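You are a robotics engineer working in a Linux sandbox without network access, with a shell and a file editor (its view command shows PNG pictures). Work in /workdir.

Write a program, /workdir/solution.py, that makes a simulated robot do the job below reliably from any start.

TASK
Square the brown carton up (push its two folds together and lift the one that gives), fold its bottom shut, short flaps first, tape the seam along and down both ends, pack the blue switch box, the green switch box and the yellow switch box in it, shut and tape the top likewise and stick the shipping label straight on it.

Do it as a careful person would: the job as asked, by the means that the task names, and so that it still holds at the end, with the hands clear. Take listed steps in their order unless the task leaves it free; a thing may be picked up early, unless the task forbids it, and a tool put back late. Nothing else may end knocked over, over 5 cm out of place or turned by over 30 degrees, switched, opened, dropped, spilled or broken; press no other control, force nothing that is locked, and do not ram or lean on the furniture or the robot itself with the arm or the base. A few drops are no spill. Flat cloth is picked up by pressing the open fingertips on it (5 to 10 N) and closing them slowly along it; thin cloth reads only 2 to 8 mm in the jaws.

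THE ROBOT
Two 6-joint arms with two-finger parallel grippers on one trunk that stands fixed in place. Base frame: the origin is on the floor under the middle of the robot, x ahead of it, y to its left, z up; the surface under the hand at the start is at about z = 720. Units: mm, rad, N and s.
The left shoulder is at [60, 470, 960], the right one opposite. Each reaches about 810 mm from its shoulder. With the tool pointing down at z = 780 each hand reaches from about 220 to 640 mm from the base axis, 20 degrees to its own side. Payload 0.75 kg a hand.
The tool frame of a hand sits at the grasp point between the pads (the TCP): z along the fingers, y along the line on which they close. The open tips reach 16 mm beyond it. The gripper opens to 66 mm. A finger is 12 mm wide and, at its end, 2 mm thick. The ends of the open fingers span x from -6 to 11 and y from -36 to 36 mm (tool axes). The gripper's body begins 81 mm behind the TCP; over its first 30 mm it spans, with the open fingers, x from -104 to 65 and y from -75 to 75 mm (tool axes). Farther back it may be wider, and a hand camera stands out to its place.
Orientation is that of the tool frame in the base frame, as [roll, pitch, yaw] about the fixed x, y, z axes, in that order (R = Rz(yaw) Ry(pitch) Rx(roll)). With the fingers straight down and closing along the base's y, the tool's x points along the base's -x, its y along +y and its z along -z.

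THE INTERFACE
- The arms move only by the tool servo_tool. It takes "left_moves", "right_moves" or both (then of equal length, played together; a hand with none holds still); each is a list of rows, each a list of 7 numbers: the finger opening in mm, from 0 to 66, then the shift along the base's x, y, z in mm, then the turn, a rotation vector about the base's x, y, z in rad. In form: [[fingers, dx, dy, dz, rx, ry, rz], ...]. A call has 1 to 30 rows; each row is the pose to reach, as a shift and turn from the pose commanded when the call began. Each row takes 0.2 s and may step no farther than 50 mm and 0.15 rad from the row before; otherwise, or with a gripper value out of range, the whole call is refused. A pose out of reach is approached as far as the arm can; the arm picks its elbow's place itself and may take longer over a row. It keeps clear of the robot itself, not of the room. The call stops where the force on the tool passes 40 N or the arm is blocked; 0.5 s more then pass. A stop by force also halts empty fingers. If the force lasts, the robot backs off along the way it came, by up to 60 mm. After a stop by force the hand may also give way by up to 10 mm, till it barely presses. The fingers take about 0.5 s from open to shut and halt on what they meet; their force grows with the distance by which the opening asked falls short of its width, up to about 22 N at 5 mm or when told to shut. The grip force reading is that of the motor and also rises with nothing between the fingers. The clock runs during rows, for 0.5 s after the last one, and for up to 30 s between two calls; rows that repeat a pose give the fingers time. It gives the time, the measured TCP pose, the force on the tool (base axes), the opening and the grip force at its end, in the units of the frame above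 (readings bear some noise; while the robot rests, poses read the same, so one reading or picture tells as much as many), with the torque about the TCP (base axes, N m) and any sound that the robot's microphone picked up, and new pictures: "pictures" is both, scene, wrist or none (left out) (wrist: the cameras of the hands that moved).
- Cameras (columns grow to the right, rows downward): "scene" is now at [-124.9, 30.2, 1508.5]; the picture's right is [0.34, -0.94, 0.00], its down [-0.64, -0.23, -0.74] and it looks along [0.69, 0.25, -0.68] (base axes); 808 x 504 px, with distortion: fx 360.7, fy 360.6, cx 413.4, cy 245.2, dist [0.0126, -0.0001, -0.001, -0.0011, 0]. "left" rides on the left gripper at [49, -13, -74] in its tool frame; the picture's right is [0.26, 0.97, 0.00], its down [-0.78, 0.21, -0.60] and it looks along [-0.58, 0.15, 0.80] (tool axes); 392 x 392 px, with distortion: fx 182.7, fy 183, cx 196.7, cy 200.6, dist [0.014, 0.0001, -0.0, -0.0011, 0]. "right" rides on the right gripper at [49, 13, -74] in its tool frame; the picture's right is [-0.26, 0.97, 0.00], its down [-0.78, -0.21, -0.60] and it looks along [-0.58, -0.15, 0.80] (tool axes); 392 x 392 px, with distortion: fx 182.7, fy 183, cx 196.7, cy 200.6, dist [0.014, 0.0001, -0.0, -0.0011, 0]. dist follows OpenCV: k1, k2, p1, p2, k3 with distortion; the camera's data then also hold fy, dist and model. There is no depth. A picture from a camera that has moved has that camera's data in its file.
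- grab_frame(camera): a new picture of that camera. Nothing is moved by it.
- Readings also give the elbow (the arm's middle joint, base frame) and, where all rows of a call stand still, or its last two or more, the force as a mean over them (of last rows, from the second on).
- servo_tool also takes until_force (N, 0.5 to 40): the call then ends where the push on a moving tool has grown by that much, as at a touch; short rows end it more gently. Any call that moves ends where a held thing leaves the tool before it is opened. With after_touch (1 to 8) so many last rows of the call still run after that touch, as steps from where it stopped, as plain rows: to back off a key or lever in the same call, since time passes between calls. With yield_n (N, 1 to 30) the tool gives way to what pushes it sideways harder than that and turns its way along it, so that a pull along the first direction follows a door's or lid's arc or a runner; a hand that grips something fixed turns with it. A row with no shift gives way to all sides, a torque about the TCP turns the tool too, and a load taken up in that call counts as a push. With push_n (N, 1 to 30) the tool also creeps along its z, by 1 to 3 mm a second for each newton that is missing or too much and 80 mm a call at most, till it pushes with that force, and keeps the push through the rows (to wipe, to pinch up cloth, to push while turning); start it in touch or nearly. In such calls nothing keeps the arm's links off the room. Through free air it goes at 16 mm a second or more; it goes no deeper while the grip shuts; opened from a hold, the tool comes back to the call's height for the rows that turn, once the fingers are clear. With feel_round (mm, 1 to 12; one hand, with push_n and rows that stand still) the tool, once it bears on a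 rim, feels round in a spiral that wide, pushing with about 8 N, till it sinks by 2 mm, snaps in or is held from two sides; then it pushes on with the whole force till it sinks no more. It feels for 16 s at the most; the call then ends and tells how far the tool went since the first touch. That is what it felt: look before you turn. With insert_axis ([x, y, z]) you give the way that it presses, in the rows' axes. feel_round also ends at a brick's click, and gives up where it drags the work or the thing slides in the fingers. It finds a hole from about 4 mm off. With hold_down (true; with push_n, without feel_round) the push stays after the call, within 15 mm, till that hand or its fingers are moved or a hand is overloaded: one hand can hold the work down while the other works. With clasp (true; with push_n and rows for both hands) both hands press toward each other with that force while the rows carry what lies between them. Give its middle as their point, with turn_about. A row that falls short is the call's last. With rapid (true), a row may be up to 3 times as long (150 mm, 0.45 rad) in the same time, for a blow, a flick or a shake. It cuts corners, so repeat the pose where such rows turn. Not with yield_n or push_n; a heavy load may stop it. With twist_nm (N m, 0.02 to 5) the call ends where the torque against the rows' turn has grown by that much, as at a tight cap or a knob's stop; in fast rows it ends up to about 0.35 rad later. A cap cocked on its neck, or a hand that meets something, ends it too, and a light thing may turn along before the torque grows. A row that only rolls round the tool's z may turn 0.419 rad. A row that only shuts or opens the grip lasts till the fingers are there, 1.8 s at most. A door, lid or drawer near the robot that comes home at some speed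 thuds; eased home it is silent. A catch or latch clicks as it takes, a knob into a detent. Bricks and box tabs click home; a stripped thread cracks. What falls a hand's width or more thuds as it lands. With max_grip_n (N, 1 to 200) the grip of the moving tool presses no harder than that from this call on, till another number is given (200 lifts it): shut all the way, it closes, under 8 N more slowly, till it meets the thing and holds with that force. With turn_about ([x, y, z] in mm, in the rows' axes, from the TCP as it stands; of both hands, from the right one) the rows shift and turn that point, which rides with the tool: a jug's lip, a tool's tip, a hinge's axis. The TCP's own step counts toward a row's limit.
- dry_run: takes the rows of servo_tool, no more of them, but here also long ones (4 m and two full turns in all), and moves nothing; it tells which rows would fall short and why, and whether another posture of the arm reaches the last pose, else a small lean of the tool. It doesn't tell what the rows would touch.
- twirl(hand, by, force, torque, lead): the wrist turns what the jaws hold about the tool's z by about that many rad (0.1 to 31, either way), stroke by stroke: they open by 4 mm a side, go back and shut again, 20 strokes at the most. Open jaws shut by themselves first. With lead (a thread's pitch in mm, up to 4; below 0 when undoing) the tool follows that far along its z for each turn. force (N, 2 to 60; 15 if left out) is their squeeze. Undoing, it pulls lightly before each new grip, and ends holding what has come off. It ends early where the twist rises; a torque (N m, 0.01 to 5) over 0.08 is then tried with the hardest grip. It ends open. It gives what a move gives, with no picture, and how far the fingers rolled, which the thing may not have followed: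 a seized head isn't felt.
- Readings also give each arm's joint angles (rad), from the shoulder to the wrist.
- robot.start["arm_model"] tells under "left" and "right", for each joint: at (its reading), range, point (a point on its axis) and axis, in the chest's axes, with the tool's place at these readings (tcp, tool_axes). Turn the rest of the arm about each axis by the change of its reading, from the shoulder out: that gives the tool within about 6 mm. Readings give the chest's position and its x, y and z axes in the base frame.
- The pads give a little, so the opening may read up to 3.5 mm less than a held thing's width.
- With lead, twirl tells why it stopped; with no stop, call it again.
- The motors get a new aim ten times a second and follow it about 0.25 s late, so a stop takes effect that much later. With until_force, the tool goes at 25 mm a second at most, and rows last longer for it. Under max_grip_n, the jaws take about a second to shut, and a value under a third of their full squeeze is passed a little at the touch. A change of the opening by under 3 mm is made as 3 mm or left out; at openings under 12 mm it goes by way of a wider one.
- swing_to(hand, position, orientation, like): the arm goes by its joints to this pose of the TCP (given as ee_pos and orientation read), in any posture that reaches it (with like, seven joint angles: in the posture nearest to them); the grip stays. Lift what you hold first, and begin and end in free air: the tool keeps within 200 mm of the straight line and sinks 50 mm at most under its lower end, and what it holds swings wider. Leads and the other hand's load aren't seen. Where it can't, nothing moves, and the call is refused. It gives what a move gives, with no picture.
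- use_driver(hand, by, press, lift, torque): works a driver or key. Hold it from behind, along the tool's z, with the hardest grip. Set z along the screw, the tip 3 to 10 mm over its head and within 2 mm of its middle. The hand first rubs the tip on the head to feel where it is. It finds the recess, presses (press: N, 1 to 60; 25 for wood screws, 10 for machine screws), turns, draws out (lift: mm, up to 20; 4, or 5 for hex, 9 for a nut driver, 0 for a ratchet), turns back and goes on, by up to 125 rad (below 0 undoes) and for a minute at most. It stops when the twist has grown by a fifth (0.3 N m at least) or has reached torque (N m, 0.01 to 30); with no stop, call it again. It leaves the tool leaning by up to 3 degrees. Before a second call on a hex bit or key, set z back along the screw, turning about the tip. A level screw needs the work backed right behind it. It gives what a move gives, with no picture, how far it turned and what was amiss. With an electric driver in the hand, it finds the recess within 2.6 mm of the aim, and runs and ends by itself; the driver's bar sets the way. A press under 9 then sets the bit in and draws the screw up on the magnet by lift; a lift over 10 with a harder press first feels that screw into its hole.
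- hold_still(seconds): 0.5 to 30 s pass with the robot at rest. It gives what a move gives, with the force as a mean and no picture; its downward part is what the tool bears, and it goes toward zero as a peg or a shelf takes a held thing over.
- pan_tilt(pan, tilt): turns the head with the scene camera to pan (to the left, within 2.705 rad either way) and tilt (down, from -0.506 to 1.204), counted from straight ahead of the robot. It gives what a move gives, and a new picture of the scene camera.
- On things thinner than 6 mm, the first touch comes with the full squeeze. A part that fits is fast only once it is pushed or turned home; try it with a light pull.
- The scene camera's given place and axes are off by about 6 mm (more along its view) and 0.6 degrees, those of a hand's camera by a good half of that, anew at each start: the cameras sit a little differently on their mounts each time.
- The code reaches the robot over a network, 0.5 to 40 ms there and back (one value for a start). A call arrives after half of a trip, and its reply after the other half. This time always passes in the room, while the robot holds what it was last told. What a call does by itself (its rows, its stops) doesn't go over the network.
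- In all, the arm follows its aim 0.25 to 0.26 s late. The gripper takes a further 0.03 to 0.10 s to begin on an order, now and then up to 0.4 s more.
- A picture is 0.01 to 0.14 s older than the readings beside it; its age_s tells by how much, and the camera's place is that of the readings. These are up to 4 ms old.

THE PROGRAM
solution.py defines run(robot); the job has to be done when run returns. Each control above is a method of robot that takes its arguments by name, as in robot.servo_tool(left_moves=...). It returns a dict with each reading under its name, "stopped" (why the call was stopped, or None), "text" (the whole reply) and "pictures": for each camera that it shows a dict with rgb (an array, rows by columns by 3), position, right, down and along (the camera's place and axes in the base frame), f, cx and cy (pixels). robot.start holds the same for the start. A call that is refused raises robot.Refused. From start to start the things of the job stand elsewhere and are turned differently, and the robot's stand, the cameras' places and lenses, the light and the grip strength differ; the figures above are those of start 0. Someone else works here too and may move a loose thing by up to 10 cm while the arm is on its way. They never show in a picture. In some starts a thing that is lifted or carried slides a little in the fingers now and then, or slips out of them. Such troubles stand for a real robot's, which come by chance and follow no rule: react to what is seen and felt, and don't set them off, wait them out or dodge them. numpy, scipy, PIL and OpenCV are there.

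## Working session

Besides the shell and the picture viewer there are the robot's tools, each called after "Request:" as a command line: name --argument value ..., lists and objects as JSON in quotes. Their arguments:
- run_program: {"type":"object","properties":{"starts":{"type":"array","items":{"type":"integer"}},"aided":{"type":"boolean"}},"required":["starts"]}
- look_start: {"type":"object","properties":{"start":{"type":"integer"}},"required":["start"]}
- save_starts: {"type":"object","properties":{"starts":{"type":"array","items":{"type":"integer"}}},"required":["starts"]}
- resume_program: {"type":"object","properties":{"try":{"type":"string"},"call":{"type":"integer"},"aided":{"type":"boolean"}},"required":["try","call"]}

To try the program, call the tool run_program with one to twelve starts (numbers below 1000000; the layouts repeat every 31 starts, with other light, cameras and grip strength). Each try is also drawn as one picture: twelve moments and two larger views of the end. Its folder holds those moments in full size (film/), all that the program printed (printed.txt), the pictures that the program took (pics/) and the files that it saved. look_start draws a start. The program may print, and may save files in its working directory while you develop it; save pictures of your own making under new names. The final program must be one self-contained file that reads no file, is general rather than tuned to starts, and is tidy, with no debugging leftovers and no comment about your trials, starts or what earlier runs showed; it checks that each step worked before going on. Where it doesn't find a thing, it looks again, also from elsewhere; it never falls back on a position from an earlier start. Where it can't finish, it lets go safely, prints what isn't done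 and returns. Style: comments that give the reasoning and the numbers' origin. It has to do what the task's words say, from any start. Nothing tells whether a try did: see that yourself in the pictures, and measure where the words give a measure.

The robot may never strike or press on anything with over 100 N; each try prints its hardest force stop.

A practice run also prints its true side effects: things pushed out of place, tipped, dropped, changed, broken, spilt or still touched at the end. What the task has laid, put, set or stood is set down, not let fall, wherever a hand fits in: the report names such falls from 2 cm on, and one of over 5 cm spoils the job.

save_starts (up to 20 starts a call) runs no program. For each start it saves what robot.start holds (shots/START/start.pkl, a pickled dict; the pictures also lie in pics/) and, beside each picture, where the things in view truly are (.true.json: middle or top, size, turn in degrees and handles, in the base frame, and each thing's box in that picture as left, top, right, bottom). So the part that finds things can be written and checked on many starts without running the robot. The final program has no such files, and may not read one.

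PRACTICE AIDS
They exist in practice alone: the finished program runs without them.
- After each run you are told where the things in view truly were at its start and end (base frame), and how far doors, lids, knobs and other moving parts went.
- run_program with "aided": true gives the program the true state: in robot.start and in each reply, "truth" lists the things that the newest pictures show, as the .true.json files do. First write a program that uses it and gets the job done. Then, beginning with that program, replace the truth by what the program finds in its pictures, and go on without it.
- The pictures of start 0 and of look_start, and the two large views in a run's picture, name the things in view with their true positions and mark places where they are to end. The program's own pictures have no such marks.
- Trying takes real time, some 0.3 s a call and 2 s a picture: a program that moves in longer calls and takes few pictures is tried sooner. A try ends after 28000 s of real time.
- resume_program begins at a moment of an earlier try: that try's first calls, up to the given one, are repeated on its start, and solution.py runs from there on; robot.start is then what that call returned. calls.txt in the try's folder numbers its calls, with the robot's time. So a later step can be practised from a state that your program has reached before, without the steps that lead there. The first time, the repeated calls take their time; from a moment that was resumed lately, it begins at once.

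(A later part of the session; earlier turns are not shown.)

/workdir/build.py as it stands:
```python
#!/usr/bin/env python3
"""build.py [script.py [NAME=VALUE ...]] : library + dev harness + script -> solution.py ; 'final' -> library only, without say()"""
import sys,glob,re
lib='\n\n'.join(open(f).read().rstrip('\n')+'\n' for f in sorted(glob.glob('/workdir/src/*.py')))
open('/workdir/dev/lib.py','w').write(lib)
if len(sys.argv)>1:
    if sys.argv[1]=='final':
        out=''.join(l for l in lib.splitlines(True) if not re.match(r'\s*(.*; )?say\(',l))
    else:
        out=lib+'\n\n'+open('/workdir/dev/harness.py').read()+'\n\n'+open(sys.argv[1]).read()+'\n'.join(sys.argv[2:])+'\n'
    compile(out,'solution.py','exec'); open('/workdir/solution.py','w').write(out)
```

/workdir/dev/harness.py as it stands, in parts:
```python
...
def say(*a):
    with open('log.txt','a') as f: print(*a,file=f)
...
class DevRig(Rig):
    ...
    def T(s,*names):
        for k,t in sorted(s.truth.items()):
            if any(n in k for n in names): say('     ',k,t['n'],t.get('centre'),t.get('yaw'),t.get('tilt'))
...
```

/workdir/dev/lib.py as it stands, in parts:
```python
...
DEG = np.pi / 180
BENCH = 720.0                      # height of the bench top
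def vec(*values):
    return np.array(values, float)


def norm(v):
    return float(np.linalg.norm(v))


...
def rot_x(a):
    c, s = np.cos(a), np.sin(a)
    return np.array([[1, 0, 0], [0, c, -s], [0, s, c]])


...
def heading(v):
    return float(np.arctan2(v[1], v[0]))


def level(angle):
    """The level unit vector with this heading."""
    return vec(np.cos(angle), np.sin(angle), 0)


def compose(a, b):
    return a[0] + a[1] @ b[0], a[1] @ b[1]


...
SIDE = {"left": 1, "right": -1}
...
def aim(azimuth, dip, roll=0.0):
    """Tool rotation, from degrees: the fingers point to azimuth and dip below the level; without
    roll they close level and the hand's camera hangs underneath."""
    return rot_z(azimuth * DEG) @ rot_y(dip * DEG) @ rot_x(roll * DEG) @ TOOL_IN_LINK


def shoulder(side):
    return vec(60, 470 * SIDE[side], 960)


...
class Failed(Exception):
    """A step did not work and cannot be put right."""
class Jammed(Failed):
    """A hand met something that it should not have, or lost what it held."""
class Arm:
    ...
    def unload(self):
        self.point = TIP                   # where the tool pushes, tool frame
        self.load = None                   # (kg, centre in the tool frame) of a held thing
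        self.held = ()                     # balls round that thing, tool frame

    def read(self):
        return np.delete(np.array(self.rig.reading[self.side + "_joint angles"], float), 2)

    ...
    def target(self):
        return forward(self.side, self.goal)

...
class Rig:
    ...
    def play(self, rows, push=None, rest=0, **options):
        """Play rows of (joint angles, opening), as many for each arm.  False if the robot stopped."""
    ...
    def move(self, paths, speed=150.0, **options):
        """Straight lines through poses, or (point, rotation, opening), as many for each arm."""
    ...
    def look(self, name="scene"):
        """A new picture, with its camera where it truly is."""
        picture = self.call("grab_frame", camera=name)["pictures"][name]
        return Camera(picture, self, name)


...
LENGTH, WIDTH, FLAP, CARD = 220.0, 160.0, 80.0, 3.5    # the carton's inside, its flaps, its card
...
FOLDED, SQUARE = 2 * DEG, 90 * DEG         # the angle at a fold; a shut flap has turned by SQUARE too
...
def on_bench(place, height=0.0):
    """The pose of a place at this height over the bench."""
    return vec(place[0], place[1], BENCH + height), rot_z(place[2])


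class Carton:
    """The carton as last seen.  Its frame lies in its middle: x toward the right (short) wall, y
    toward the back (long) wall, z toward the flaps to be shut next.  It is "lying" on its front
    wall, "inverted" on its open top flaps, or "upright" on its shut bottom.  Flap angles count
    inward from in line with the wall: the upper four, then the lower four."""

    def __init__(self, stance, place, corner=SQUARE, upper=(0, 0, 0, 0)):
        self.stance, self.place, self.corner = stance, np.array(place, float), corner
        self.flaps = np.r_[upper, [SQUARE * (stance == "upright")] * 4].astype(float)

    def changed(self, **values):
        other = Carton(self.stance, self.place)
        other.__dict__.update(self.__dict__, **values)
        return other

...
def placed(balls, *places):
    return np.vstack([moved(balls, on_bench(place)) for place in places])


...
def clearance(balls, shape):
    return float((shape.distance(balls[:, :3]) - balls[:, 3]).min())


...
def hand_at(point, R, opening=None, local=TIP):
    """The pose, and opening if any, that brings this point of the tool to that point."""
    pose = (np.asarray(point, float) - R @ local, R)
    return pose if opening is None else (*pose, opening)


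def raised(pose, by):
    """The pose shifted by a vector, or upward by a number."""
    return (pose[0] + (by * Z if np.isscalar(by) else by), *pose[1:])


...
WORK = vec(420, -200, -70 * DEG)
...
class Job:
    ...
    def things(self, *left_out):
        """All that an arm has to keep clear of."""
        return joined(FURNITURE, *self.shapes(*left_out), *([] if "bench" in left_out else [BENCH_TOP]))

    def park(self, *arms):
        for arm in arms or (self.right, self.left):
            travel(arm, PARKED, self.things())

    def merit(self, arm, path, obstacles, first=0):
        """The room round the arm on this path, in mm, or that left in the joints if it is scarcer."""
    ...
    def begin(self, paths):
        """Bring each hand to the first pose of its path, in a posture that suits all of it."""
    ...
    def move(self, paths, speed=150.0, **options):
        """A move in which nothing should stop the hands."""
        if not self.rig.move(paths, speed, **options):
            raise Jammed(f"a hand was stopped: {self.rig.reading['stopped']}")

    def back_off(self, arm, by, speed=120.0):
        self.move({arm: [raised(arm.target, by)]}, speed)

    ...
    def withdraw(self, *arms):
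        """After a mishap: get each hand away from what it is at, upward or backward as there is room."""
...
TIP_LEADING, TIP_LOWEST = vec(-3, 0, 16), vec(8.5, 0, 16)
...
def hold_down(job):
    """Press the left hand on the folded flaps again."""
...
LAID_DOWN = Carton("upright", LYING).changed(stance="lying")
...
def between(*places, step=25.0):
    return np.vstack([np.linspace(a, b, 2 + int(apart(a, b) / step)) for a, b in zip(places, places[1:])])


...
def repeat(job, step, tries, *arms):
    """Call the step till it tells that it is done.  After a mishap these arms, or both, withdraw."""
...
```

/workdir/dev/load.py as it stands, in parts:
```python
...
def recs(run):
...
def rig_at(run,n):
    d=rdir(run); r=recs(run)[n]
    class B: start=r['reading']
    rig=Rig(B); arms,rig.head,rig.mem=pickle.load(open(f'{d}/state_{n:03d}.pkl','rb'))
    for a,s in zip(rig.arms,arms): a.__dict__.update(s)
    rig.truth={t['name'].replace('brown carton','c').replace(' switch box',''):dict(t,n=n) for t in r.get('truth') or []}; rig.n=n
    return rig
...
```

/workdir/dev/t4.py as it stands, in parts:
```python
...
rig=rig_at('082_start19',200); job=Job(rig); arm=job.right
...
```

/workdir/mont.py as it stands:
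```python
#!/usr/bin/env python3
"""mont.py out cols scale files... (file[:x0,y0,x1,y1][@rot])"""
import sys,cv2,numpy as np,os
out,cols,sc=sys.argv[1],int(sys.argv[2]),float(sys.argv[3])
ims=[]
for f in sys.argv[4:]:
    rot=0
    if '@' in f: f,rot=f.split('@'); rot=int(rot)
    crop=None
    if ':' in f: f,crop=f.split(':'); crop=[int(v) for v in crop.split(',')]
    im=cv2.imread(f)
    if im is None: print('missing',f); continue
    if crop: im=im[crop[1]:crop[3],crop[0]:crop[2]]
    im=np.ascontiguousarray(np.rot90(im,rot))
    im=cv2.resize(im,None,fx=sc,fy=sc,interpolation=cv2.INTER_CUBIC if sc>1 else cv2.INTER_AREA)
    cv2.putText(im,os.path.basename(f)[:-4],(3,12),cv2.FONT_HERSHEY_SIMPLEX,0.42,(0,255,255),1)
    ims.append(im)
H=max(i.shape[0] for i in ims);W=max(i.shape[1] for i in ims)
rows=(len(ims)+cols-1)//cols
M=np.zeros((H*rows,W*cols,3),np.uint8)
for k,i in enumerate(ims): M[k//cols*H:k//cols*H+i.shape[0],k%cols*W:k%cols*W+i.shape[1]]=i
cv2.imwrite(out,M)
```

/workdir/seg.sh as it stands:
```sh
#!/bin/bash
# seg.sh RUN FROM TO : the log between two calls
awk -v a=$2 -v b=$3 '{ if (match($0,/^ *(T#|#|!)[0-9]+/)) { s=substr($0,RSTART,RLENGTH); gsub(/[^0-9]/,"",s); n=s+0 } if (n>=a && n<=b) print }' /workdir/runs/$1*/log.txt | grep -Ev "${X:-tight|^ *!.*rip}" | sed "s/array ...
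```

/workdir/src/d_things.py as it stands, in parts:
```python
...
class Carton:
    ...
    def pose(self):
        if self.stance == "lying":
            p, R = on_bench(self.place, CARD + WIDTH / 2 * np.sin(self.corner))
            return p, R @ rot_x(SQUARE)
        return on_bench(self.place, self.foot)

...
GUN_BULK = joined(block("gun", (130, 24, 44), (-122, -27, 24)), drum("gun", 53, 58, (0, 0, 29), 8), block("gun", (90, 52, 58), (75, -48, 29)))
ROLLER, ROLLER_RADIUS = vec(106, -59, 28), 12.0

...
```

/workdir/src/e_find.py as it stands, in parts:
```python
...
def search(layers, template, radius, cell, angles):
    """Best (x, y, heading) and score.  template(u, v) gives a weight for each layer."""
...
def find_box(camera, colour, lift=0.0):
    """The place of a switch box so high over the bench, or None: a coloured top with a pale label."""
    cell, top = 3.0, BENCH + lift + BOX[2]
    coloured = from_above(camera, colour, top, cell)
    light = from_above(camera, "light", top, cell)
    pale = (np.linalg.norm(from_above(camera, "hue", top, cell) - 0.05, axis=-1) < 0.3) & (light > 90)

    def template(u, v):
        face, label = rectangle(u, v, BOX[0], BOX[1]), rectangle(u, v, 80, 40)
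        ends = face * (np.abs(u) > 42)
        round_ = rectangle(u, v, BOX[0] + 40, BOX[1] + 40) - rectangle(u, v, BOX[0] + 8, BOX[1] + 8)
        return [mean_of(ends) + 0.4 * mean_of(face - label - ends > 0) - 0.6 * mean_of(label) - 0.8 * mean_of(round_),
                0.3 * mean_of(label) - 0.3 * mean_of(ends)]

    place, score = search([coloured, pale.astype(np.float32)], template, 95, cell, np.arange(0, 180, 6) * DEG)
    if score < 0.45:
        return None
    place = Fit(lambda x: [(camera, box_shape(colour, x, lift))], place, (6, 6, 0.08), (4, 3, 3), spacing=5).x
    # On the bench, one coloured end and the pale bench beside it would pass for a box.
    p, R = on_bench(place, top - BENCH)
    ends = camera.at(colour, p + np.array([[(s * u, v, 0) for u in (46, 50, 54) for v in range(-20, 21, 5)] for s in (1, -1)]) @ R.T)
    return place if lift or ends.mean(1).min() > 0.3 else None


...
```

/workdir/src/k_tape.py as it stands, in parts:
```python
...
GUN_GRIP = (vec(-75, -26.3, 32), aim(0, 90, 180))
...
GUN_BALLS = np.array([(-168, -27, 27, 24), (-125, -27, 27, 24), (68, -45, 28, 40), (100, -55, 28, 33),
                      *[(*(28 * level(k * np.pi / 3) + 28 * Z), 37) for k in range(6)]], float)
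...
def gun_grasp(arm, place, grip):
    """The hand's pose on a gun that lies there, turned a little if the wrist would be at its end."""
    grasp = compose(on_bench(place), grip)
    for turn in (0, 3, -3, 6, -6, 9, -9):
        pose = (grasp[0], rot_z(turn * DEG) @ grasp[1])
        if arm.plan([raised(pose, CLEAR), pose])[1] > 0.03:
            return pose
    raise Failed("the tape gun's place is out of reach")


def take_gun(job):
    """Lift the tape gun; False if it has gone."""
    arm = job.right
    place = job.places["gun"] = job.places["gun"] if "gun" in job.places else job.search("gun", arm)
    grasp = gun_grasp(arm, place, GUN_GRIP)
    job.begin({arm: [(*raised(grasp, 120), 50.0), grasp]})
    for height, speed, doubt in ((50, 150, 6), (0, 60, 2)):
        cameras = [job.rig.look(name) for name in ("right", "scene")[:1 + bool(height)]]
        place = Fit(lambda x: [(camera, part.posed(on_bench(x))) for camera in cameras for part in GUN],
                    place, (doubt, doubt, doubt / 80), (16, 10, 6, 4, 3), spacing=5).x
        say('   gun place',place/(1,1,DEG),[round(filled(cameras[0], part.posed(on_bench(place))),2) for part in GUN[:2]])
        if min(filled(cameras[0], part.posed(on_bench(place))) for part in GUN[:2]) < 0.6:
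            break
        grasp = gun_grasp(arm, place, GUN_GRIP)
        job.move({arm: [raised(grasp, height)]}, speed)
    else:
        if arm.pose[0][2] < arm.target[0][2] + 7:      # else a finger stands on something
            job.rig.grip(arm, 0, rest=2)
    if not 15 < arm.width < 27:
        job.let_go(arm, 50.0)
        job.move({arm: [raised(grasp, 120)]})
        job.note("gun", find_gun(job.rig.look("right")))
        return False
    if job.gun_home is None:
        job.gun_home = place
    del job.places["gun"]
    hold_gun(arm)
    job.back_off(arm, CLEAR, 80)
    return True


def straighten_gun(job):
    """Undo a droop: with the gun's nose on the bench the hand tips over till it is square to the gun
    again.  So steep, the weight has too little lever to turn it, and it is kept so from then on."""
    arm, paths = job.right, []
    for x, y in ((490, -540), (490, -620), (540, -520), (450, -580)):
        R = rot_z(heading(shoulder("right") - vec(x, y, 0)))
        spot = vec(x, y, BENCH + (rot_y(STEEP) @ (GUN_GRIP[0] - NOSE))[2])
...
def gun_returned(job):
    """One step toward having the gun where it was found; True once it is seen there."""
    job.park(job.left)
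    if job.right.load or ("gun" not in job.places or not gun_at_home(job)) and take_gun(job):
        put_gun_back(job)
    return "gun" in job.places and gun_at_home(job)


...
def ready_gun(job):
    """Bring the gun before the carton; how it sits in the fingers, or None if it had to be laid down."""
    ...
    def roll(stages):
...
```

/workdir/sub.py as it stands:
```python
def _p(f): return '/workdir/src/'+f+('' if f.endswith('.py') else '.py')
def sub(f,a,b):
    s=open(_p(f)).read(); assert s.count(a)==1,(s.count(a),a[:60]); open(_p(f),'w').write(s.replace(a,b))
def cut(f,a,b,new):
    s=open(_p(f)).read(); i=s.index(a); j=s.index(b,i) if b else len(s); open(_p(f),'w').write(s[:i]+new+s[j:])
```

```bash
cd /workdir && python3 - <<'E'
from sub import *
sub('e_find.py','ends.mean(1).min() > 0.3','ends.mean(1).min() > 0.2')
sub('k_tape.py','''    raise Failed("the tape gun's place is out of reach")


def take_gun(job):
    """Lift the tape gun; False if it has gone."""
    arm = job.right
    place = job.places["gun"] = job.places["gun"] if "gun" in job.places else job.search("gun", arm)
''','''    raise Failed("the tape gun's place is out of reach")


def gun_room(job, place):
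    """The room that the hand has in taking a gun from there."""
    with contextlib.suppress(Failed):
        return job.merit(job.right, [(*gun_grasp(job.right, place, GUN_GRIP), 50.0)], job.things("gun", "bench"))
    return -np.inf


def slide_gun(job, place):
    """A gun that has fallen too far off, or too close to something, is drawn away by the top of its roll."""
    arm, obstacles = job.right, job.things("gun", "bench")
    inward, at_start = heading(shoulder("right") - place), clearance(placed(GUN_BALLS, place), obstacles)
    for far, turn, dip in itertools.product((45, 90, 135), (0, 40, -40, 80, -80, 125, -125, 180), (80, 70, 60, 50)):
        way = level(inward + turn * DEG)
        goal = place + far * way
        path = [hand_at(vec(*spot[:2], BENCH + GUN_HEIGHT + height), aim(inward / DEG + 180, dip), 0.0, TIP_LOWEST)
                for spot, height in ((place, 70), (place, 8), (place, 0), (goal, 0), (goal, 70))]
        if min(gun_room(job, goal - 20 * way), job.merit(arm, path, obstacles)) > 3 and goal[0] > 330 \\
                and clearance(placed(GUN_BALLS, *between(place, goal)), obstacles) > min(at_start, 0) - 3:
            break
    else:
        raise Failed("the tape gun lies out of reach")
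    say('   slide gun',place/(1,1,DEG),far,turn,dip)
    job.begin({arm: path})
    job.move({arm: path[1:2]}, 100)
    job.move({arm: path[2:3]}, 30, push={arm: -10 * Z}, rest=1)
    job.move({arm: path[3:4]}, 50, push={arm: 6 * way - 10 * Z})
    job.move({arm: [arm.target]}, push={arm: -5 * Z})
    job.move({arm: path[4:]}, 80)
    job.places["gun"] = goal
    job.places["gun"] = job.search("gun", arm)


def take_gun(job):
    """Lift the tape gun; False if it has gone, or had to be moved first."""
    arm = job.right
    place = job.places["gun"] = job.places["gun"] if "gun" in job.places else job.search("gun", arm)
    if gun_room(job, place) < -10:
        slide_gun(job, place)
        return False
''')
sub('d_things.py','''ROLLER, ROLLER_RADIUS = vec(106, -59, 28), 12.0''','''ROLLER, ROLLER_RADIUS, GUN_HEIGHT = vec(106, -59, 28), 12.0, 58.0''')
E
cat > dev/drop.py <<'E'
SEED=0
N=8
def main(rig,job):
    rng=np.random.default_rng(SEED); arm=job.right
    for k in range(N):
        if not arm.load: repeat(job, lambda _: take_gun(job), 6, arm)
        hold_down(job)
        at=int(rng.integers(2,36)); play=DevRig.play; left=[at]
        def dropping(s,rows,*a,**kw):
            if arm in rows and arm.load:
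                rows[arm]=[(q,o if i<left[0] else 30.0) for i,(q,o) in enumerate(rows[arm])]
                if left[0]<len(rows[arm]):
                    rows={b:r[:left[0]+2] for b,r in rows.items()}; play(s,rows,*a,**kw); arm.unload(); raise Jammed('drop')
                left[0]-=len(rows[arm])
            return play(s,rows,*a,**kw)
        DevRig.play=dropping
        try:
            ready_gun(job); left[0]=0; job.back_off(arm,30,20)
        except Failed as e: say('DROP',k,at,e,arm.pose[0],arm.pose[1][:,2])
        DevRig.play=play
        job.withdraw(arm); job.park(arm); rig.look(); rig.T('tape gun')
        try: repeat(job, lambda _: gun_returned(job), 8)
        except Failed as e: say('GAVE UP',e); return
        rig.T('tape gun')
E
python3 build.py dev/drop.py; grep -n "tape gun" runs/093_start93/log.txt | head -3; cat simall.sh; ls dev
```

```text
480:   TROUBLE the tape gun's place is out of reach
481:   TROUBLE the tape gun's place is out of reach
482:   TROUBLE the tape gun's place is out of reach
cd /workdir; python3 build.py; (python3 dev/a.py "${1:-range(0,16)}" b > /tmp/o1 2>&1 & python3 dev/a.py "${2:-range(16,31)}" c > /tmp/o2 2>&1; wait); cat /tmp/o1 /tmp/o2 | sed 's/run_tape.[rl].arms:[-0-9]* *//g;s/run_tape.r.furn:-[0-4] *//;s/shift //g;s/set_box_down.r.furn:[-0-9]* *//;s/\(blue\|green\|yellow\) \[[-0-9 .]*\] */\1>/g;s/right/R/g;s/left/L/g;s/  */ /g' | grep -v '^ *$'
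__pycache__
a.py
b.py
bot.py
cam.py
drop.py
dry.py
drypatch.py
fit.py
full.py
g2.py
g3.py
g4.py
g5.py
gun.py
guns.pkl
gunset.pkl
guntest.py
harness.py
kin.py
lat.py
lay.py
lib.py
load.py
off.py
plot.py
q1.py
s1.py
s10.py
s11.py
s12.py
s13.py
s14.py
s15.py
s16.py
s17.py
s18.py
s19.py
s2.py
s20.py
s21.py
s22.py
s3.py
s4.py
s5.py
s6.py
s7.py
s8.py
s9.py
sim.py
study.pkl
study.py
study2.py
study3.py
study4.py
study5.py
t1.py
t10.py
t11.py
t12.py
t2.py
t3.py
t4.py
t5.py
t6.py
t7.py
t8.py
t9.py
t_cal.py
t_cal2.py
t_cal3.py
t_cal4.py
t_cal5.py
t_cal6.py
t_find.py
t_give.py
t_give2.py
t_tips.py
t_views.py
tapetest.py
truth0.py
```

Request:
resume_program --try "093_start104" --call 149 --aided true

```text
start 104: the program ran to its end; ended at 645 s after 255 calls; force stops 0; side effects: none; picture: runs/094_start104/film.png
truly, at the start (base frame, mm): brown carton middle [483.0, -174.0, 722.0], turned -119.0 degrees; blue switch box middle [439.0, 13.0, 743.0], turned 10.0 degrees; brown carton inside top [444.0, -153.0, 803.0], turned -119.0 degrees; green switch box middle [345.0, 145.0, 743.0], turned -8.0 degrees; yellow switch box middle [458.0, 154.0, 743.0], turned -88.0 degrees; shipping label middle [582.0, 130.0, 795.0], turned -108.0 degrees; brown carton left bottom flap middle [421.0, -105.0, 728.0], turned to 0.0 degrees (shut 90.0, open 0.0); brown carton front bottom flap middle [403.0, -130.0, 722.0], turned to 0.0 degrees (shut 90.0, open 0.0); brown carton left wall middle [498.0, -148.0, 728.0], turned to 2.0 degrees (shut 90.0, open 0.0); brown carton back bottom flap middle [326.0, -270.0, 731.0], turned to 0.0 degrees (shut 90.0, open 0.0); brown carton back wall middle [406.0, -314.0, 731.0], turned to 178.0 degrees (shut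 90.0, open 0.0); label feeder middle [607.0, 122.0, 757.0], turned -108.0 degrees; brown carton left top flap middle [574.0, -190.0, 728.0], turned to 0.0 degrees (shut 90.0, open 0.0); brown carton front top flap middle [563.0, -219.0, 722.0], turned to 0.0 degrees (shut 90.0, open 0.0); brown carton back top flap middle [485.0, -358.0, 731.0], turned to 0.1 degrees (shut 90.0, open 0.0)
truly, at the end (base frame, mm): brown carton middle [417.0, -79.0, 851.0], turned -106.0 degrees; blue switch box middle [310.0, -444.0, 743.0], turned -24.0 degrees; green switch box middle [345.0, 145.0, 743.0], turned -8.0 degrees; yellow switch box middle [458.0, 154.0, 743.0], turned -88.0 degrees; shipping label middle [582.0, 130.0, 795.0], turned -108.0 degrees; red tape gun middle [508.0, -729.0, 769.0], turned 90.0 degrees; blue door switch middle [577.0, -959.0, 738.0], turned -90.0 degrees; switch carrier middle [643.0, -950.0, 728.0], turned -90.0 degrees; blue door switch middle [665.0, -959.0, 738.0], turned -90.0 degrees
truly, parts that move: brown carton left bottom flap turns from 90 (shut) to 0 (open) degrees: 0 at the start, 0 to 103.4 on the way, 90 at the end; brown carton front bottom flap turns from 90 (shut) to 0 (open) degrees: 0 at the start, -0.5 to 90.3 on the way, 90.3 at the end; brown carton left wall turns from 90 (shut) to 0 (open) degrees: 2 at the start, 2 to 135 on the way, 89.8 at the end; brown carton back bottom flap turns from 90 (shut) to 0 (open) degrees: 0 at the start, -20.4 to 90.3 on the way, 50.3 at the end; brown carton back wall turns from 90 (shut) to 0 (open) degrees: 178 at the start, 45 to 178 on the way, 90.2 at the end; brown carton left top flap turns from 90 (shut) to 0 (open) degrees: 0 at the start, 0 to 0 on the way, 0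 at the end; brown carton front top flap turns from 90 (shut) to 0 (open) degrees: 0 at the start, -0.4 to 4.3 on the way, -0.1 at the end; brown carton back top flap turns from 90 (shut) to 0 (open) degrees: 0.1 at the start, -0.4 to 3.9 on the way, 2 at the end
```

```bash
cd /workdir && grep -E "DROP|tape gun|slide gun|TROUBLE|GAVE|gun home|line|Error|calls" runs/094*/log.txt | uniq | cut -c1-170; ls runs/094*/c*scene.png | tail -3; python3 mont.py v/a.png 2 2 $(ls runs/094*/c*scene.png | tail -1):380,120,760,340  $(ls runs/094*/c*right.png | tail -1):0,0,392,220
```

```text
DROP 0 30 drop [ 493.  -621.3  894.1] [ 0.7 -0.3 -0.6]
      red tape gun 164 [600.0, -610.0, 749.0] 139.0 0
   slide gun [ 574.7 -584.8  140.2] 90 0 80
   gun home [-137.4  -89.5] 124.0797210184025
   gun home [2.4 2.1] 0.3737495499724237
      red tape gun 199 [591.0, -495.0, 749.0] 14.0 0
DROP 1 23 drop [ 491.9 -622.   899.7] [ 0.3 -0.1 -1. ]
      red tape gun 215 [529.0, -558.0, 749.0] -170.0 0
   gun home [4.3 1.3] 0.6180293676464782
      red tape gun 239 [592.0, -497.0, 749.0] 14.0 0
DROP 2 19 drop [ 492.2 -619.1  933.3] [ 0. -0. -1.]
      red tape gun 255 [558.0, -610.0, 749.0] 146.0 0
   gun home [1.2 1.9] 0.6235238566625809
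      red tape gun 279 [593.0, -495.0, 749.0] 14.0 0
DROP 3 11 drop [ 524.7 -586.7  944.2] [ 0. -0. -1.]
      red tape gun 295 [553.0, -641.0, 749.0] 94.0 0
   gun home [2. 1.] 0.5327881695022408
      red tape gun 319 [593.0, -496.0, 749.0] 14.0 0
DROP 4 12 drop [ 519.7 -592.9  941.3] [ 0. -0. -1.]
      red tape gun 337 [508.0, -729.0, 769.0] 90.0 90
GAVE UP it did not work
calls 404 sim 645 real 640 cpu 38
runs/094_start104/c393_scene.png
runs/094_start104/c398_scene.png
runs/094_start104/c401_scene.png
```

View /workdir/v/a.png

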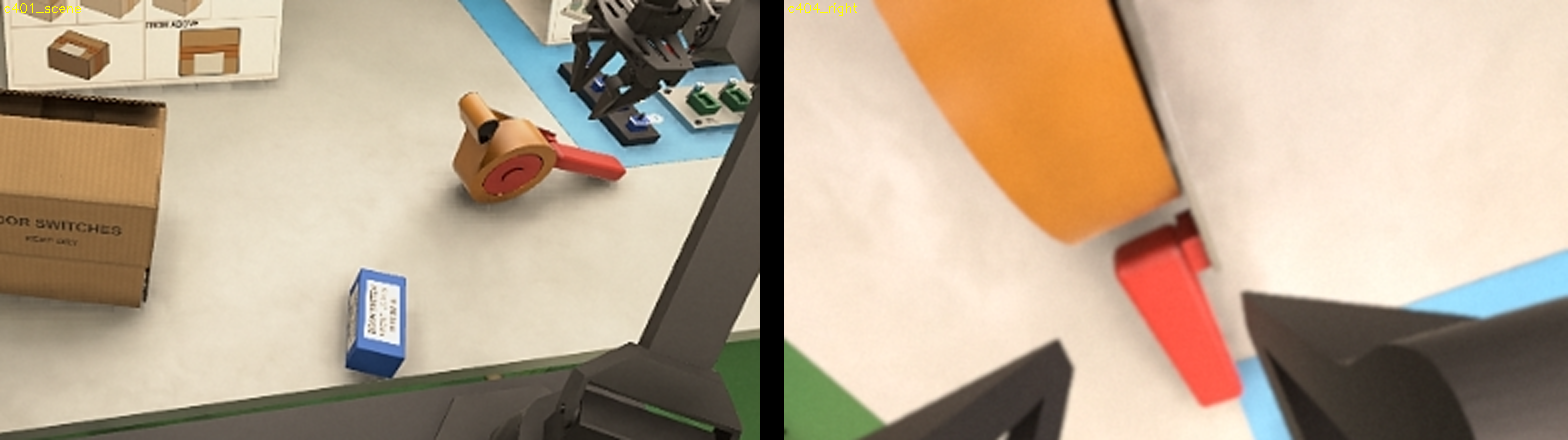

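```bash
cd /workdir && grep -B12 "missed the front" runs/093_start97/log.txt | grep -v tight | cut -c1-140;  grep -B12 "missed the front" runs/093_start98/log.txt | grep -v tight | cut -c1-140; cd dev; python3 - <<'E'
from load import *
import glob
for d in sorted(glob.glob('/workdir/runs/093_*')):
    run=d.split('/')[-1]; R=recs(run); o=[]
    ns=[n for n,r in R.items() if 'fold_long_flaps' in r['where'] and r['what']=='servo_tool']
    for n in ns:
        w=R[n]['reading']['left_grip_width']; w0=R[n-1]['reading']['left_grip_width']
        if w<6 and w0>30: o.append((n,w,R[n]['reading']['left_gripper_force']))
    print(run,o)
E
```

```text
   T#143 92 b 0 103 -5 102 t 1 0 2 ? @ 416 -202 851 y-68 t90 
#144 old_long_flaps L 369 -78 950 e -0 -1 0 a0 F 2 -4 -2 w0 |  
   !145 left hand out of reach, approached as far as the arm can: row 2 (row 2: the arm can't take that pose from this posture; short by 8.0
#145 old_long_flaps L 353 -87 951 e 36 80 7 a23 F 2 -4 -3 w36 |  
#146 old_long_flaps L 352 -87 951 e 35 80 7 a23 F 2 -3 -3 w0 |  
#147 old_long_flaps L 325 -32 982 e 31 78 27 a20 F 2 -3 -1 w0 |  
#148 old_long_flaps L 337 -90 964 e 32 82 22 a21 F -1 2 1 w36 |  
#149 old_long_flaps L 338 -90 965 e 32 81 23 a21 F -1 2 1 w0 |  
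#150 old_long_flaps L 312 -37 980 e 33 80 27 a20 F 2 -4 -2 w0 |  
#151 old_long_flaps L 345 -86 959 e 16 76 17 a22 F -1 4 2 w36 |  
#152 old_long_flaps L 345 -86 958 e 17 77 17 a22 F -1 2 2 w0 |  
#153 old_long_flaps L 330 -31 979 e 21 74 26 a19 F 2 -2 -2 w0 |  
   TROUBLE the fingers missed the front flap
#130 old_long_flaps L 380 -80 950 e 0 -1 1 a0 F 2 -4 -1 w0 |  
   !131 left hand out of reach, approached as far as the arm can: row 2 (row 2: the arm can't take that pose from this posture; short by 9.0
#131 old_long_flaps L 365 -88 951 e 38 80 8 a24 F 2 -4 -2 w36 |  
#132 old_long_flaps L 364 -88 951 e 38 80 7 a23 F 2 -4 -2 w0 |  
#133 old_long_flaps L 340 -32 982 e 36 80 27 a22 F 2 -3 -2 w0 |  
#134 old_long_flaps L 350 -89 963 e 35 83 21 a22 F -2 3 1 w36 |  
#135 old_long_flaps L 350 -90 963 e 35 82 21 a22 F -1 3 0 w0 |  
#136 old_long_flaps L 325 -36 981 e 36 81 28 a22 F 2 -3 -0 w0 |  
   !137 left hand out of reach, approached as far as the arm can: row 6 (row 6: the arm can't take that pose from this posture; short by 8.0
#137 old_long_flaps L 346 -30 979 e 5 133 37 a21 F -0 0 -1 w36 |  
#138 old_long_flaps L 346 -30 979 e 6 133 37 a21 F 1 -1 -0 w0 |  
#139 old_long_flaps L 328 28 1006 e 7 133 54 a20 F 2 -2 -0 w0 |  
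   TROUBLE the fingers missed the front flap
093_start100 [(153, 2.3, 33.1), (402, 2.3, 33.1)]
093_start101 [(130, 2.4, 27.1), (391, 2.4, 26.4)]
093_start102 [(130, 2.4, 31.9), (418, 2.4, 32.1)]
093_start103 [(240, 2.2, 32.6)]
093_start104 [(133, 2.5, 21.0)]
093_start93 [(128, 2.2, 32.1), (413, 2.4, 31.6)]
093_start94 [(116, 2.3, 33.5), (395, 2.3, 33.3)]
093_start95 [(131, 2.4, 32.9), (435, 2.4, 32.9)]
093_start96 [(140, 2.5, 32.6), (385, 2.5, 32.9)]
093_start97 [(146, 0.0, 19.1), (149, 0.0, 19.6), (152, 0.0, 18.7), (181, 2.5, 24.4), (469, 2.7, 23.9)]
093_start98 [(132, 0.0, 25.8), (135, 0.0, 25.5), (138, 0.0, 25.9), (167, 2.3, 32.8)]
093_start99 [(142, 2.4, 32.8), (407, 2.4, 33.2)]
```

```bash
cd /workdir/dev; python3 - <<'E'
from load import *
np.set_printoptions(precision=2)
for run,a,b in (('093_start97',128,147),('093_start98',122,133),('093_start99',130,143)):
    R=recs(run); print(run)
    for n in range(a,b):
        if R[n]['what']!='servo_tool': continue
        r=rig_at(run,n); 
        print(n,R[n]['where'][-16:],r.left.read(),r.left.goal-r.left.offset)
print(recs('093_start97')[145]['text'][:700])
E
```

```text
093_start97
130 begin.travel [ 1.13  0.51  1.9   0.32 -0.76 -0.23] [ 1.13  0.51  1.9   0.32 -0.76 -0.23]
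131 hort_flaps.begin [ 1.13  0.51  1.9   0.33 -0.76 -0.23] [ 1.13  0.51  1.9   0.32 -0.76 -0.23]
132 begin.travel [ 1.13  0.51  1.9   0.33 -0.77 -0.23] [ 1.13  0.51  1.9   0.32 -0.76 -0.23]
133 hort_flaps.begin [ 1.13  0.51  1.9   0.33 -0.77 -0.23] [ 1.13  0.51  1.9   0.32 -0.76 -0.23]
135 fold_short_flaps [ 1.14  0.6   1.72  0.37 -0.68 -0.28] [ 1.14  0.6   1.72  0.37 -0.68 -0.28]
136 fold_short_flaps [ 1.14  0.6   1.64  0.46 -0.53 -0.37] [ 1.14  0.6   1.64  0.45 -0.53 -0.36]
137 fold_short_flaps [ 1.14  0.62  1.55  0.59 -0.4  -0.51] [ 1.14  0.62  1.56  0.58 -0.4  -0.49]
138 fold_short_flaps [ 1.13  0.66  1.43  0.94 -0.24 -0.85] [ 1.14  0.66  1.43  0.96 -0.24 -0.87]
139 fold_short_flaps [ 1.13  0.71  1.3   1.7  -0.17 -1.61] [ 1.14  0.71  1.3   1.69 -0.17 -1.59]
140 fold_short_flaps [ 1.13  0.75  1.22  2.23 -0.21 -2.13] [ 1.13  0.75  1.21  2.25 -0.22 -2.15]
141 fold_short_flaps [ 1.13  0.77  1.19  2.32 -0.23 -2.23] [ 1.13  0.76  1.19  2.34 -0.23 -2.24]
142 fold_short_flaps [ 1.13  0.77  1.19  2.33 -0.24 -2.23] [ 1.13  0.76  1.19  2.34 -0.23 -2.24]
144 .fold_long_flaps [ 1.13  0.46  1.57  2.08 -0.2  -1.96] [ 1.13  0.46  1.57  2.09 -0.2  -1.98]
145 .fold_long_flaps [ 1.15  0.45  1.64  1.38 -0.14 -1.29] [ 1.19  0.67  1.51  0.04 -0.39 -0.08]
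146 .fold_long_flaps [ 1.15  0.45  1.65  1.32 -0.14 -1.23] [ 1.19  0.67  1.51  0.04 -0.39 -0.08]
093_start98
122 fold_short_flaps [ 1.12  0.62  1.61  0.5  -0.54 -0.43] [ 1.12  0.62  1.61  0.49 -0.53 -0.42]
123 fold_short_flaps [ 1.12  0.64  1.53  0.62 -0.42 -0.56] [ 1.12  0.64  1.53  0.63 -0.4  -0.56]
124 fold_short_flaps [ 1.12  0.68  1.4   1.03 -0.26 -0.96] [ 1.12  0.68  1.4   1.04 -0.25 -0.97]
125 fold_short_flaps [ 1.11  0.74  1.27  1.8  -0.2  -1.73] [ 1.12  0.73  1.27  1.8  -0.2  -1.73]
126 fold_short_flaps [ 1.11  0.78  1.18  2.34 -0.26 -2.26] [ 1.11  0.77  1.18  2.33 -0.26 -2.25]
127 fold_short_flaps [ 1.11  0.79  1.16  2.4  -0.28 -2.32] [ 1.11  0.79  1.15  2.41 -0.28 -2.33]
128 fold_short_flaps [ 1.11  0.79  1.16  2.4  -0.28 -2.33] [ 1.11  0.79  1.15  2.41 -0.28 -2.33]
130 .fold_long_flaps [ 1.09  0.47  1.55  2.2  -0.21 -2.12] [ 1.09  0.47  1.56  2.21 -0.21 -2.13]
131 .fold_long_flaps [ 1.11  0.46  1.63  1.5  -0.13 -1.44] [ 1.16  0.67  1.5  -0.04 -0.4  -0.03]
132 .fold_long_flaps [ 1.11  0.46  1.63  1.48 -0.13 -1.43] [ 1.16  0.67  1.5  -0.04 -0.4  -0.03]
093_start99
131 fold_short_flaps [ 1.18  0.6   1.74  0.38 -0.79 -0.33] [ 1.19  0.6   1.73  0.4  -0.78 -0.34]
132 fold_short_flaps [ 1.19  0.61  1.65  0.48 -0.63 -0.44] [ 1.19  0.61  1.65  0.49 -0.63 -0.44]
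133 fold_short_flaps [ 1.18  0.62  1.56  0.62 -0.5  -0.58] [ 1.18  0.62  1.56  0.63 -0.5  -0.58]
134 fold_short_flaps [ 1.18  0.67  1.42  1.03 -0.35 -0.98] [ 1.18  0.66  1.43  1.01 -0.34 -0.96]
135 fold_short_flaps [ 1.18  0.72  1.31  1.67 -0.29 -1.62] [ 1.18  0.71  1.31  1.68 -0.29 -1.63]
136 fold_short_flaps [ 1.17  0.76  1.21  2.21 -0.33 -2.16] [ 1.17  0.76  1.22  2.2  -0.33 -2.14]
137 fold_short_flaps [ 1.17  0.78  1.2   2.29 -0.34 -2.23] [ 1.17  0.77  1.2   2.29 -0.34 -2.23]
138 fold_short_flaps [ 1.17  0.78  1.2   2.29 -0.34 -2.23] [ 1.17  0.77  1.2   2.29 -0.34 -2.23]
140 .fold_long_flaps [ 1.17  0.46  1.59  2.05 -0.32 -1.96] [ 1.17  0.46  1.59  2.04 -0.32 -1.96]
141 .fold_long_flaps [ 1.24  0.66  1.53  0.1  -0.48 -0.18] [ 1.24  0.67  1.52  0.09 -0.48 -0.17]
142 .fold_long_flaps [ 1.24  0.66  1.53  0.09 -0.48 -0.16] [ 1.24  0.67  1.52  0.09 -0.48 -0.17]
time_s: 287.5
left_ee_pos: [339.6, -81.5, 958.0]
left_orientation: [-3.105, 1.075, 2.192]
left_ft_force: [2.0, -4.0, -2.6]
left_ft_torque: [-0.07, -0.05, 0.05]
left_grip_width: 36.0
left_gripper_force: 0.1
left_joint angles: [1.145, 0.452, 0.0, 1.644, 1.381, -0.138, -1.286]
left_elbow: [136.0, 302.0, 1203.8]
left hand out of reach, approached as far as the arm can: row 2 (row 2: the arm can't take that pose from this posture; short by 8.0 mm and 0.035 rad)
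right_ee_pos: [443.3, -189.9, 898.7]
right_orientation: [3.117, -0.033, -2.814]
right_ft_force: [-0.2, -0.7, 5.2]
right_ft_torque: [-0.09, 0.01, -0.04]
right_grip_width: 65.8
right_gripper_force: 0.1
right_joint angles: [0.618, 0.497, 0.0,
```

```bash
cd /workdir; grep -h "hand out of reach" runs/09[0-4]_*/log.txt runs/08[2-9]*/log.txt | cut -c1-175 | head -20; grep -l "hand out of reach" runs/09[0-4]_*/log.txt runs/08[2-9]*/log.txt; cd dev; python3 - <<'E'
from load import *
np.set_printoptions(precision=2)
print([k for k in recs('093_start97')[145]])
import glob,collections
worst=collections.defaultdict(list)
for d in sorted(glob.glob('/workdir/runs/093_*')):
    run=d.split('/')[-1]; R=recs(run)
    for n,r in R.items():
        if r['what']=='servo_tool' and 'travel' not in r['where'] and 'views' not in r['where']:
            for s in SIDE:
                q=r['reading'][s+'_joint angles']
                if abs(q[5])<0.25: worst[(r['where'].split('.')[-1],s)].append(abs(q[5]))
for k,v in worst.items(): print(k,len(v),min(v))
E
```

```text
   !212 left hand out of reach, approached as far as the arm can: row 14 (row 14: the arm can't take that pose from this posture; short by 9.0 mm and 0.017 rad)
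   !361 left hand out of reach, approached as far as the arm can: row 1 (row 1: the arm would meet the robot's body; short by 23.0 mm and 0.0 rad)
   !369 right hand out of reach, approached as far as the arm can: row 16 (row 16: the arm can't take that pose from this posture; short by 5.0 mm and 0.035 rad)
   !373 left hand out of reach, approached as far as the arm can: row 19 (row 19: joint 4 at its end (1 is at the shoulder); short by 20.0 mm and 0.07 rad)
   !195 left hand out of reach, approached as far as the arm can: row 14 (row 14: the arm can't take that pose from this posture; short by 37.0 mm and 0.105 rad)
   !192 left hand out of reach, approached as far as the arm can: row 14 (row 14: the arm can't take that pose from this posture; short by 35.0 mm and 0.105 rad)
   !145 left hand out of reach, approached as far as the arm can: row 2 (row 2: the arm can't take that pose from this posture; short by 8.0 mm and 0.035 rad)
   !564 left hand out of reach, approached as far as the arm can: row 9 (row 9: the arm can't take that pose from this posture; short by 24.0 mm and 0.122 rad)
   !103 right hand out of reach, approached as far as the arm can: row 20 (row 20: the arm would meet the robot's body; short by 7.0 mm and 0.035 rad)
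   !131 left hand out of reach, approached as far as the arm can: row 2 (row 2: the arm can't take that pose from this posture; short by 9.0 mm and 0.052 rad)
   !137 left hand out of reach, approached as far as the arm can: row 6 (row 6: the arm can't take that pose from this posture; short by 8.0 mm and 0.07 rad)
   !170 left hand out of reach, approached as far as the arm can: row 12 (row 12: the arm can't take that pose from this posture; short by 5.0 mm and 0.017 rad)
   !238 right hand out of reach, approached as far as the arm can: row 5 (row 5: joint 6 at its end (1 is at the shoulder); short by 19.0 mm and 0.087 rad)
   !248 left hand out of reach, approached as far as the arm can: row 14 (row 14: the arm can't take that pose from this posture; short by 38.0 mm and 0.105 rad)
   !418 left hand out of reach, approached as far as the arm can: row 12 (row 12: the arm can't take that pose from this posture; short by 28.0 mm and 0.052 rad)
   !265 right hand out of reach, approached as far as the arm can: row 7 (row 7: the arm can't take that pose from this posture; short by 28.0 mm and 0.052 rad)
   !266 right hand out of reach, approached as far as the arm can: row 1 (row 1: the arm can't take that pose from this posture; short by 20.0 mm and 0.052 rad)
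runs/092_start75/log.txt
runs/093_start102/log.txt
runs/093_start104/log.txt
runs/093_start95/log.txt
runs/093_start97/log.txt
runs/093_start98/log.txt
runs/094_start104/log.txt
runs/082_start19/log.txt
runs/082_start22/log.txt
runs/088_start19/log.txt
['stopped', 'text', 'time_s', 'left_ee_pos', 'left_orientation', 'left_ft_force', 'left_ft_torque', 'left_grip_width', 'left_gripper_force', 'left_joint angles', 'left_elbow', 'left hand out of reach, approached as far as the arm can', 'right_ee_pos', 'right_orientation', 'right_ft_force', 'right_ft_torque', 'right_grip_width', 'right_gripper_force', 'right_joint angles', 'right_elbow', "left joints allow a turn about the tool's z of", 'chest position', 'chest axes', 'head pan, tilt', 'truth', 'n', 'what', 'where', 'reading', 'cams']
('fold_short_flaps', 'left') 38 0.159
('fold_long_flaps', 'left') 18 0.042
('put_in', 'right') 22 0.178
('let_go', 'right') 12 0.173
('stick_label', 'left') 20 0.099
('slide', 'right') 1 0.243
('slide', 'left') 3 0.148
('let_go', 'left') 4 0.066
('withdraw', 'left') 12 0.068
('begin', 'left') 2 0.229
('squeeze', 'left') 2 0.222
('square_up', 'left') 1 0.244
```

```bash
cd /workdir/dev; python3 - <<'E'
from load import *
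np.set_printoptions(precision=2)
for run in '092_start75 093_start102 093_start104 093_start95 093_start97 093_start98 094_start104 082_start22'.split():
    R=recs(run)
    for n,r in R.items():
        for s in SIDE:
            k=s+' hand out of reach, approached as far as the arm can'
            if k in r:
                a=getattr(rig_at(run,n),s); b=getattr(rig_at(run,n-1),s)
                print(run[4:],n,r['where'][-18:],s[0],r[k][:6],'from',b.read(),'read',a.read(),'goal',a.goal-a.offset,'e',round(norm(a.pose[0]-a.target[0])),R[n+1]['what'][:5] if n+1 in R else '')
E
```

```text
start75 212 park.travel l row 14 from [ 0.87  0.81  0.62 -2.27 -0.99  2.14] read [ 0.37  0.31  1.14 -1.46 -0.01  1.4 ] goal [-0.25 -0.33  1.83 -0.17  1.23  0.19] e 491 servo
start102 361 move_carton.go l row 1  from [ 1.12  0.94  1.94 -0.09 -1.34 -0.26] read [ 1.12  0.94  1.94 -0.09 -1.34 -0.26] goal [ 1.13  1.07  1.78 -0.08 -1.31 -0.25] e 42 servo
start102 369 park.travel r row 16 from [-0.29  0.78  1.8  -2.08 -1.52  0.07] read [-0.34  0.19  1.83 -2.01 -0.07  1.05] goal [-0.36 -0.38  1.95 -0.11  1.28  0.1 ] e 264 servo
start102 373 park.travel l row 19 from [ 1.08  0.37  2.08 -0.17 -0.92 -0.17] read [-0.24 -0.31  1.87 -3.06 -1.14  2.93] goal [-0.34 -0.45  1.95  0.01  1.42 -0.02] e 107 swing
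start104 195 park.travel l row 14 from [ 0.76  0.89  0.88 -1.95 -1.01  1.59] read [ 0.31  0.36  1.3  -1.24 -0.01  1.03] goal [-0.28 -0.36  1.88 -0.1   1.29  0.08] e 463 servo
start95 192 park.travel l row 14 from [ 0.77  0.88  0.9  -1.97 -0.98  1.59] read [ 0.3   0.34  1.34 -0.89 -0.01  0.65] goal [-0.28 -0.36  1.88 -0.13  1.29  0.08] e 454 servo
start97 145 ep.fold_long_flaps l row 2  from [ 1.13  0.46  1.57  2.08 -0.2  -1.96] read [ 1.15  0.45  1.64  1.38 -0.14 -1.29] goal [ 1.19  0.67  1.51  0.04 -0.39 -0.08] e 87 servo
start97 564 begin.travel l row 9  from [ 0.87  0.55  1.52 -1.38  0.91  0.28] read [ 0.88  0.66  1.32 -1.86  0.01  0.29] goal [ 0.89  0.72  1.21 -1.86 -0.45  0.06] e 90 swing
start98 103 begin.travel r row 20 from [-0.34 -0.45  1.94 -0.    1.45  0.03] read [ 1.9  -0.22  2.43 -0.89  1.43  0.72] goal [ 1.94 -0.22  2.44 -0.9   1.43  0.72] e 6 servo
start98 131 ep.fold_long_flaps l row 2  from [ 1.09  0.47  1.55  2.2  -0.21 -2.12] read [ 1.11  0.46  1.63  1.5  -0.13 -1.44] goal [ 1.16  0.67  1.5  -0.04 -0.4  -0.03] e 89 servo
start98 137 ep.fold_long_flaps l row 6  from [ 1.21  0.27  1.93  1.06 -0.4  -1.22] read [ 1.04  0.24  1.88  0.2  -0.04 -0.03] goal [ 1.11  0.69  1.49 -0.29 -0.43  0.49] e 138 servo
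start104 170 park.travel l row 12 from [ 0.92  0.85  1.06 -1.94 -0.7   1.62] read [ 0.51  0.44  1.32 -1.5  -0.01  1.28] goal [-0.16 -0.25  1.81 -0.27  1.13  0.22] e 497 servo
start22 418 begin.travel l row 12 from [-0.33 -0.46  1.96 -0.04  1.44 -0.04] read [ 0.56  0.18  1.97 -0.06  0.02  0.08] goal [ 1.16  0.63  1.98  0.27 -0.96 -0.2 ] e 289 swing
```

```bash
cd /workdir; ./seg.sh 093_start102 352 375 | cut -c1-170; ./seg.sh 093_start98 102 112 | cut -c1-120
```

```text
 T#352 91 b ? ? ? ? t ? ? 1 -0 @ ? y-70 t90 
 T#353 91 b ? ? ? ? t ? ? 1 -0 @ ? y-70 t90 
 found upright [ 401.5 -170.2 -68.9] corner 90 flaps [ 0. 10. -1. 1.] share 0.89
#355 e_carton.begin L 295 -49 796 e 1 -2 6 a0 F 0 -1 0 w0 | 
#359 e_carton.begin R 404 -334 787 e -1 -1 -4 a0 F -2 -0 1 w0 | 
 T#360 91 b ? 90 90 90 t ? 0 1 -0 @ 398 -174 772 y-70 t90 
 !361 left hand out of reach, approached as far as the arm can: row 1 (row 1: the arm would meet the robot's body; short by 23.0 mm and 0.0 rad)
#361 move_carton.go L 295 -48 795 e -8 23 34 a0 F 0 -0 1 w0 | R 399 -322 773 e 4 -13 12 a0 F 1 -0 1 w0 | 
#362 move_carton.go L 301 -59 795 e -7 25 35 a0 F 0 3 2 w0 | R 392 -306 774 e 2 -10 13 a1 F 3 -0 -3 w0 | 
#363 move_carton.go L 300 -62 797 e -8 22 36 a0 F -0 3 1 w0 | R 388 -300 774 e -2 -4 13 a1 F 3 -1 -4 w0 | 
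#364 move_carton.go L 306 -72 801 e -9 22 40 a1 F -2 2 2 w0 | R 392 -308 773 e -3 -2 12 a2 F -2 1 1 w0 | 
#365 move_carton.go L 316 -91 800 e -12 22 39 a1 F -4 4 3 w0 | R 405 -327 773 e -1 -2 12 a2 F -2 0 1 w0 | 
#366 move_carton.go L 316 -91 800 e -12 22 39 a1 F -2 5 4 w0 | R 404 -328 773 e -2 -2 13 a2 F -3 0 2 w0 | 
#367 move_carton.go L 319 -89 796 e -9 23 35 a1 F -2 2 4 w0 | R 408 -336 773 e 2 -10 13 a1 F -1 0 1 w0 | 
#368 move_carton.go L 305 -46 834 e -9 25 33 a0 F 1 -3 -4 w0 | R 427 -380 814 e 5 -12 13 a0 F -0 1 -2 w0 | 
 !369 right hand out of reach, approached as far as the arm can: row 16 (row 16: the arm can't take that pose from this posture; short by 5.0 mm and 0
 !373 left hand out of reach, approached as far as the arm can: row 19 (row 19: joint 4 at its end (1 is at the shoulder); short by 20.0 mm and 0.07 r
 T#375 91 b ? ? ? ? t ? ? 1 -0 @ ? y-68 t90 
 T#102 91 b ? ? 0 -0 t ? ? 0 ? @ 345 -240 804 y-88 t0 
 found lying [ 345.9 -244.3 -88.1] corner 92 flaps [ 0. 1. -4. 4.] share 0.73
 !103 right hand out of reach, approached as far as the arm can: row 20 (row 20: the arm would meet the robot's body; sh
 T#105 91 b 0 0 0 -0 t 0 0 0 ? @ 345 -240 804 y-88 t0 
#106 step.stand_up R 261 -252 891 e 5 -4 0 a2 F -0 -2 2 w66 | 
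#107 step.stand_up R 261 -251 914 e 6 -3 1 a2 F 1 -0 -2 w3 | 
 pinch 3.1
#109 step.stand_up R 503 -177 955 e 6 -5 5 a2 F -5 -5 3 w2 | 
 pinch 2.3
#110 step.stand_up R 503 -177 955 e 6 -5 5 a2 F 1 1 1 w30 | 
#111 nd_up.back_off R 502 -176 1020 e 6 -4 -0 a2 F -5 -4 -2 w30 | 
```

```bash
cd /workdir/dev; python3 - <<'E'
from load import *
import lib
lib.say=lambda *a:None
rig=rig_at('093_start102',353); job=Job(rig)
def merits(place,stance,tilt,y,dipsL,dipsR=(15,8,20)):
    carton=job.carton=Carton(stance,place,upper=[SQUARE*(stance=='inverted')]*4)
    goal=LAID_DOWN if tilt else carton.changed(place=WORK)
    def clasping(arm, frame, roll, dip, gap=0.0):
        s = SIDE[arm.side]
        return (*compose(frame, hand_at(vec(-s * (LENGTH / 2 + CARD + gap), y, -12), rot_x(roll * DEG) @ aim(90 - 90 * s, dip))), 0.0)
    start, frames, lift = carton.pose, [], 18 * np.sin(tilt)
    for k in np.linspace(0, 1, 7):
        height = lift + carton.foot * np.cos(k * tilt) + (WIDTH / 2 + CARD) * np.sin(k * tilt)
        frames.append(compose(on_bench(carton.place + k * (goal.place - carton.place), height), (np.zeros(3), rot_x(-k * tilt))))
    down = raised(frames[-1], -lift); o=[]
    for arm,dips in ((job.left,dipsL),(job.right,dipsR)):
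        ms=[(round(job.merit(arm,[raised(clasping(arm, start, roll, dip, 40), 30), clasping(arm, start, roll, dip, 14),
         *(clasping(arm, frame, roll, dip) for frame in (start, *frames, down)),
         clasping(arm, down, roll, dip, 14), raised(clasping(arm, down, roll, dip, 45), 40)],job.things('carton')),0),dip,roll) for dip in dips for roll in (45,30,60,15,75,0)]
        o.append(max(ms))
    return o
for p in ((401.5,-170,-69),(390,-200,-70),(390,-200,-62),(420,-200,-70),(450,-200,-78),(340,-240,-85),(340,-150,-60)):
    P=vec(*p)*(1,1,DEG)
    print(p,'slide',merits(P,'upright',0,-56,(8,0,15)),merits(P,'upright',0,0,(8,0,15,25)),'tilt',merits(P,'inverted',SQUARE,-56,(8,0,15)))
E
```

```text
(401.5, -170, -69) slide [(-27.0, 15, 0), (9.0, 20, 30)] [(17.0, 25, 15), (9.0, 20, 30)] tilt [(7.0, 15, 0), (32.0, 8, 0)]
(390, -200, -70) slide [(-35.0, 15, 0), (9.0, 20, 30)] [(17.0, 25, 0), (9.0, 20, 30)] tilt [(6.0, 15, 0), (32.0, 8, 0)]
(390, -200, -62) slide [(-59.0, 15, 0), (9.0, 20, 30)] [(-9.0, 25, 0), (9.0, 20, 30)] tilt [(-5.0, 15, 0), (26.0, 15, 0)]
(420, -200, -70) slide [(-7.0, 15, 0), (9.0, 20, 30)] [(18.0, 25, 30), (9.0, 20, 30)] tilt [(9.0, 8, 0), (30.0, 8, 0)]
(450, -200, -78) slide [(-7.0, 15, 0), (9.0, 20, 30)] [(18.0, 25, 30), (9.0, 20, 30)] tilt [(22.0, 15, 60), (32.0, 8, 0)]
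(340, -240, -85) slide [(-24.0, 0, 30), (7.0, 20, 0)] [(17.0, 25, 15), (9.0, 20, 30)] tilt [(6.0, 15, 0), (21.0, 20, 0)]
(340, -150, -60) slide [(-72.0, 15, 0), (9.0, 20, 30)] [(-52.0, 25, 0), (9.0, 20, 30)] tilt [(-36.0, 15, 30), (32.0, 8, 0)]
```

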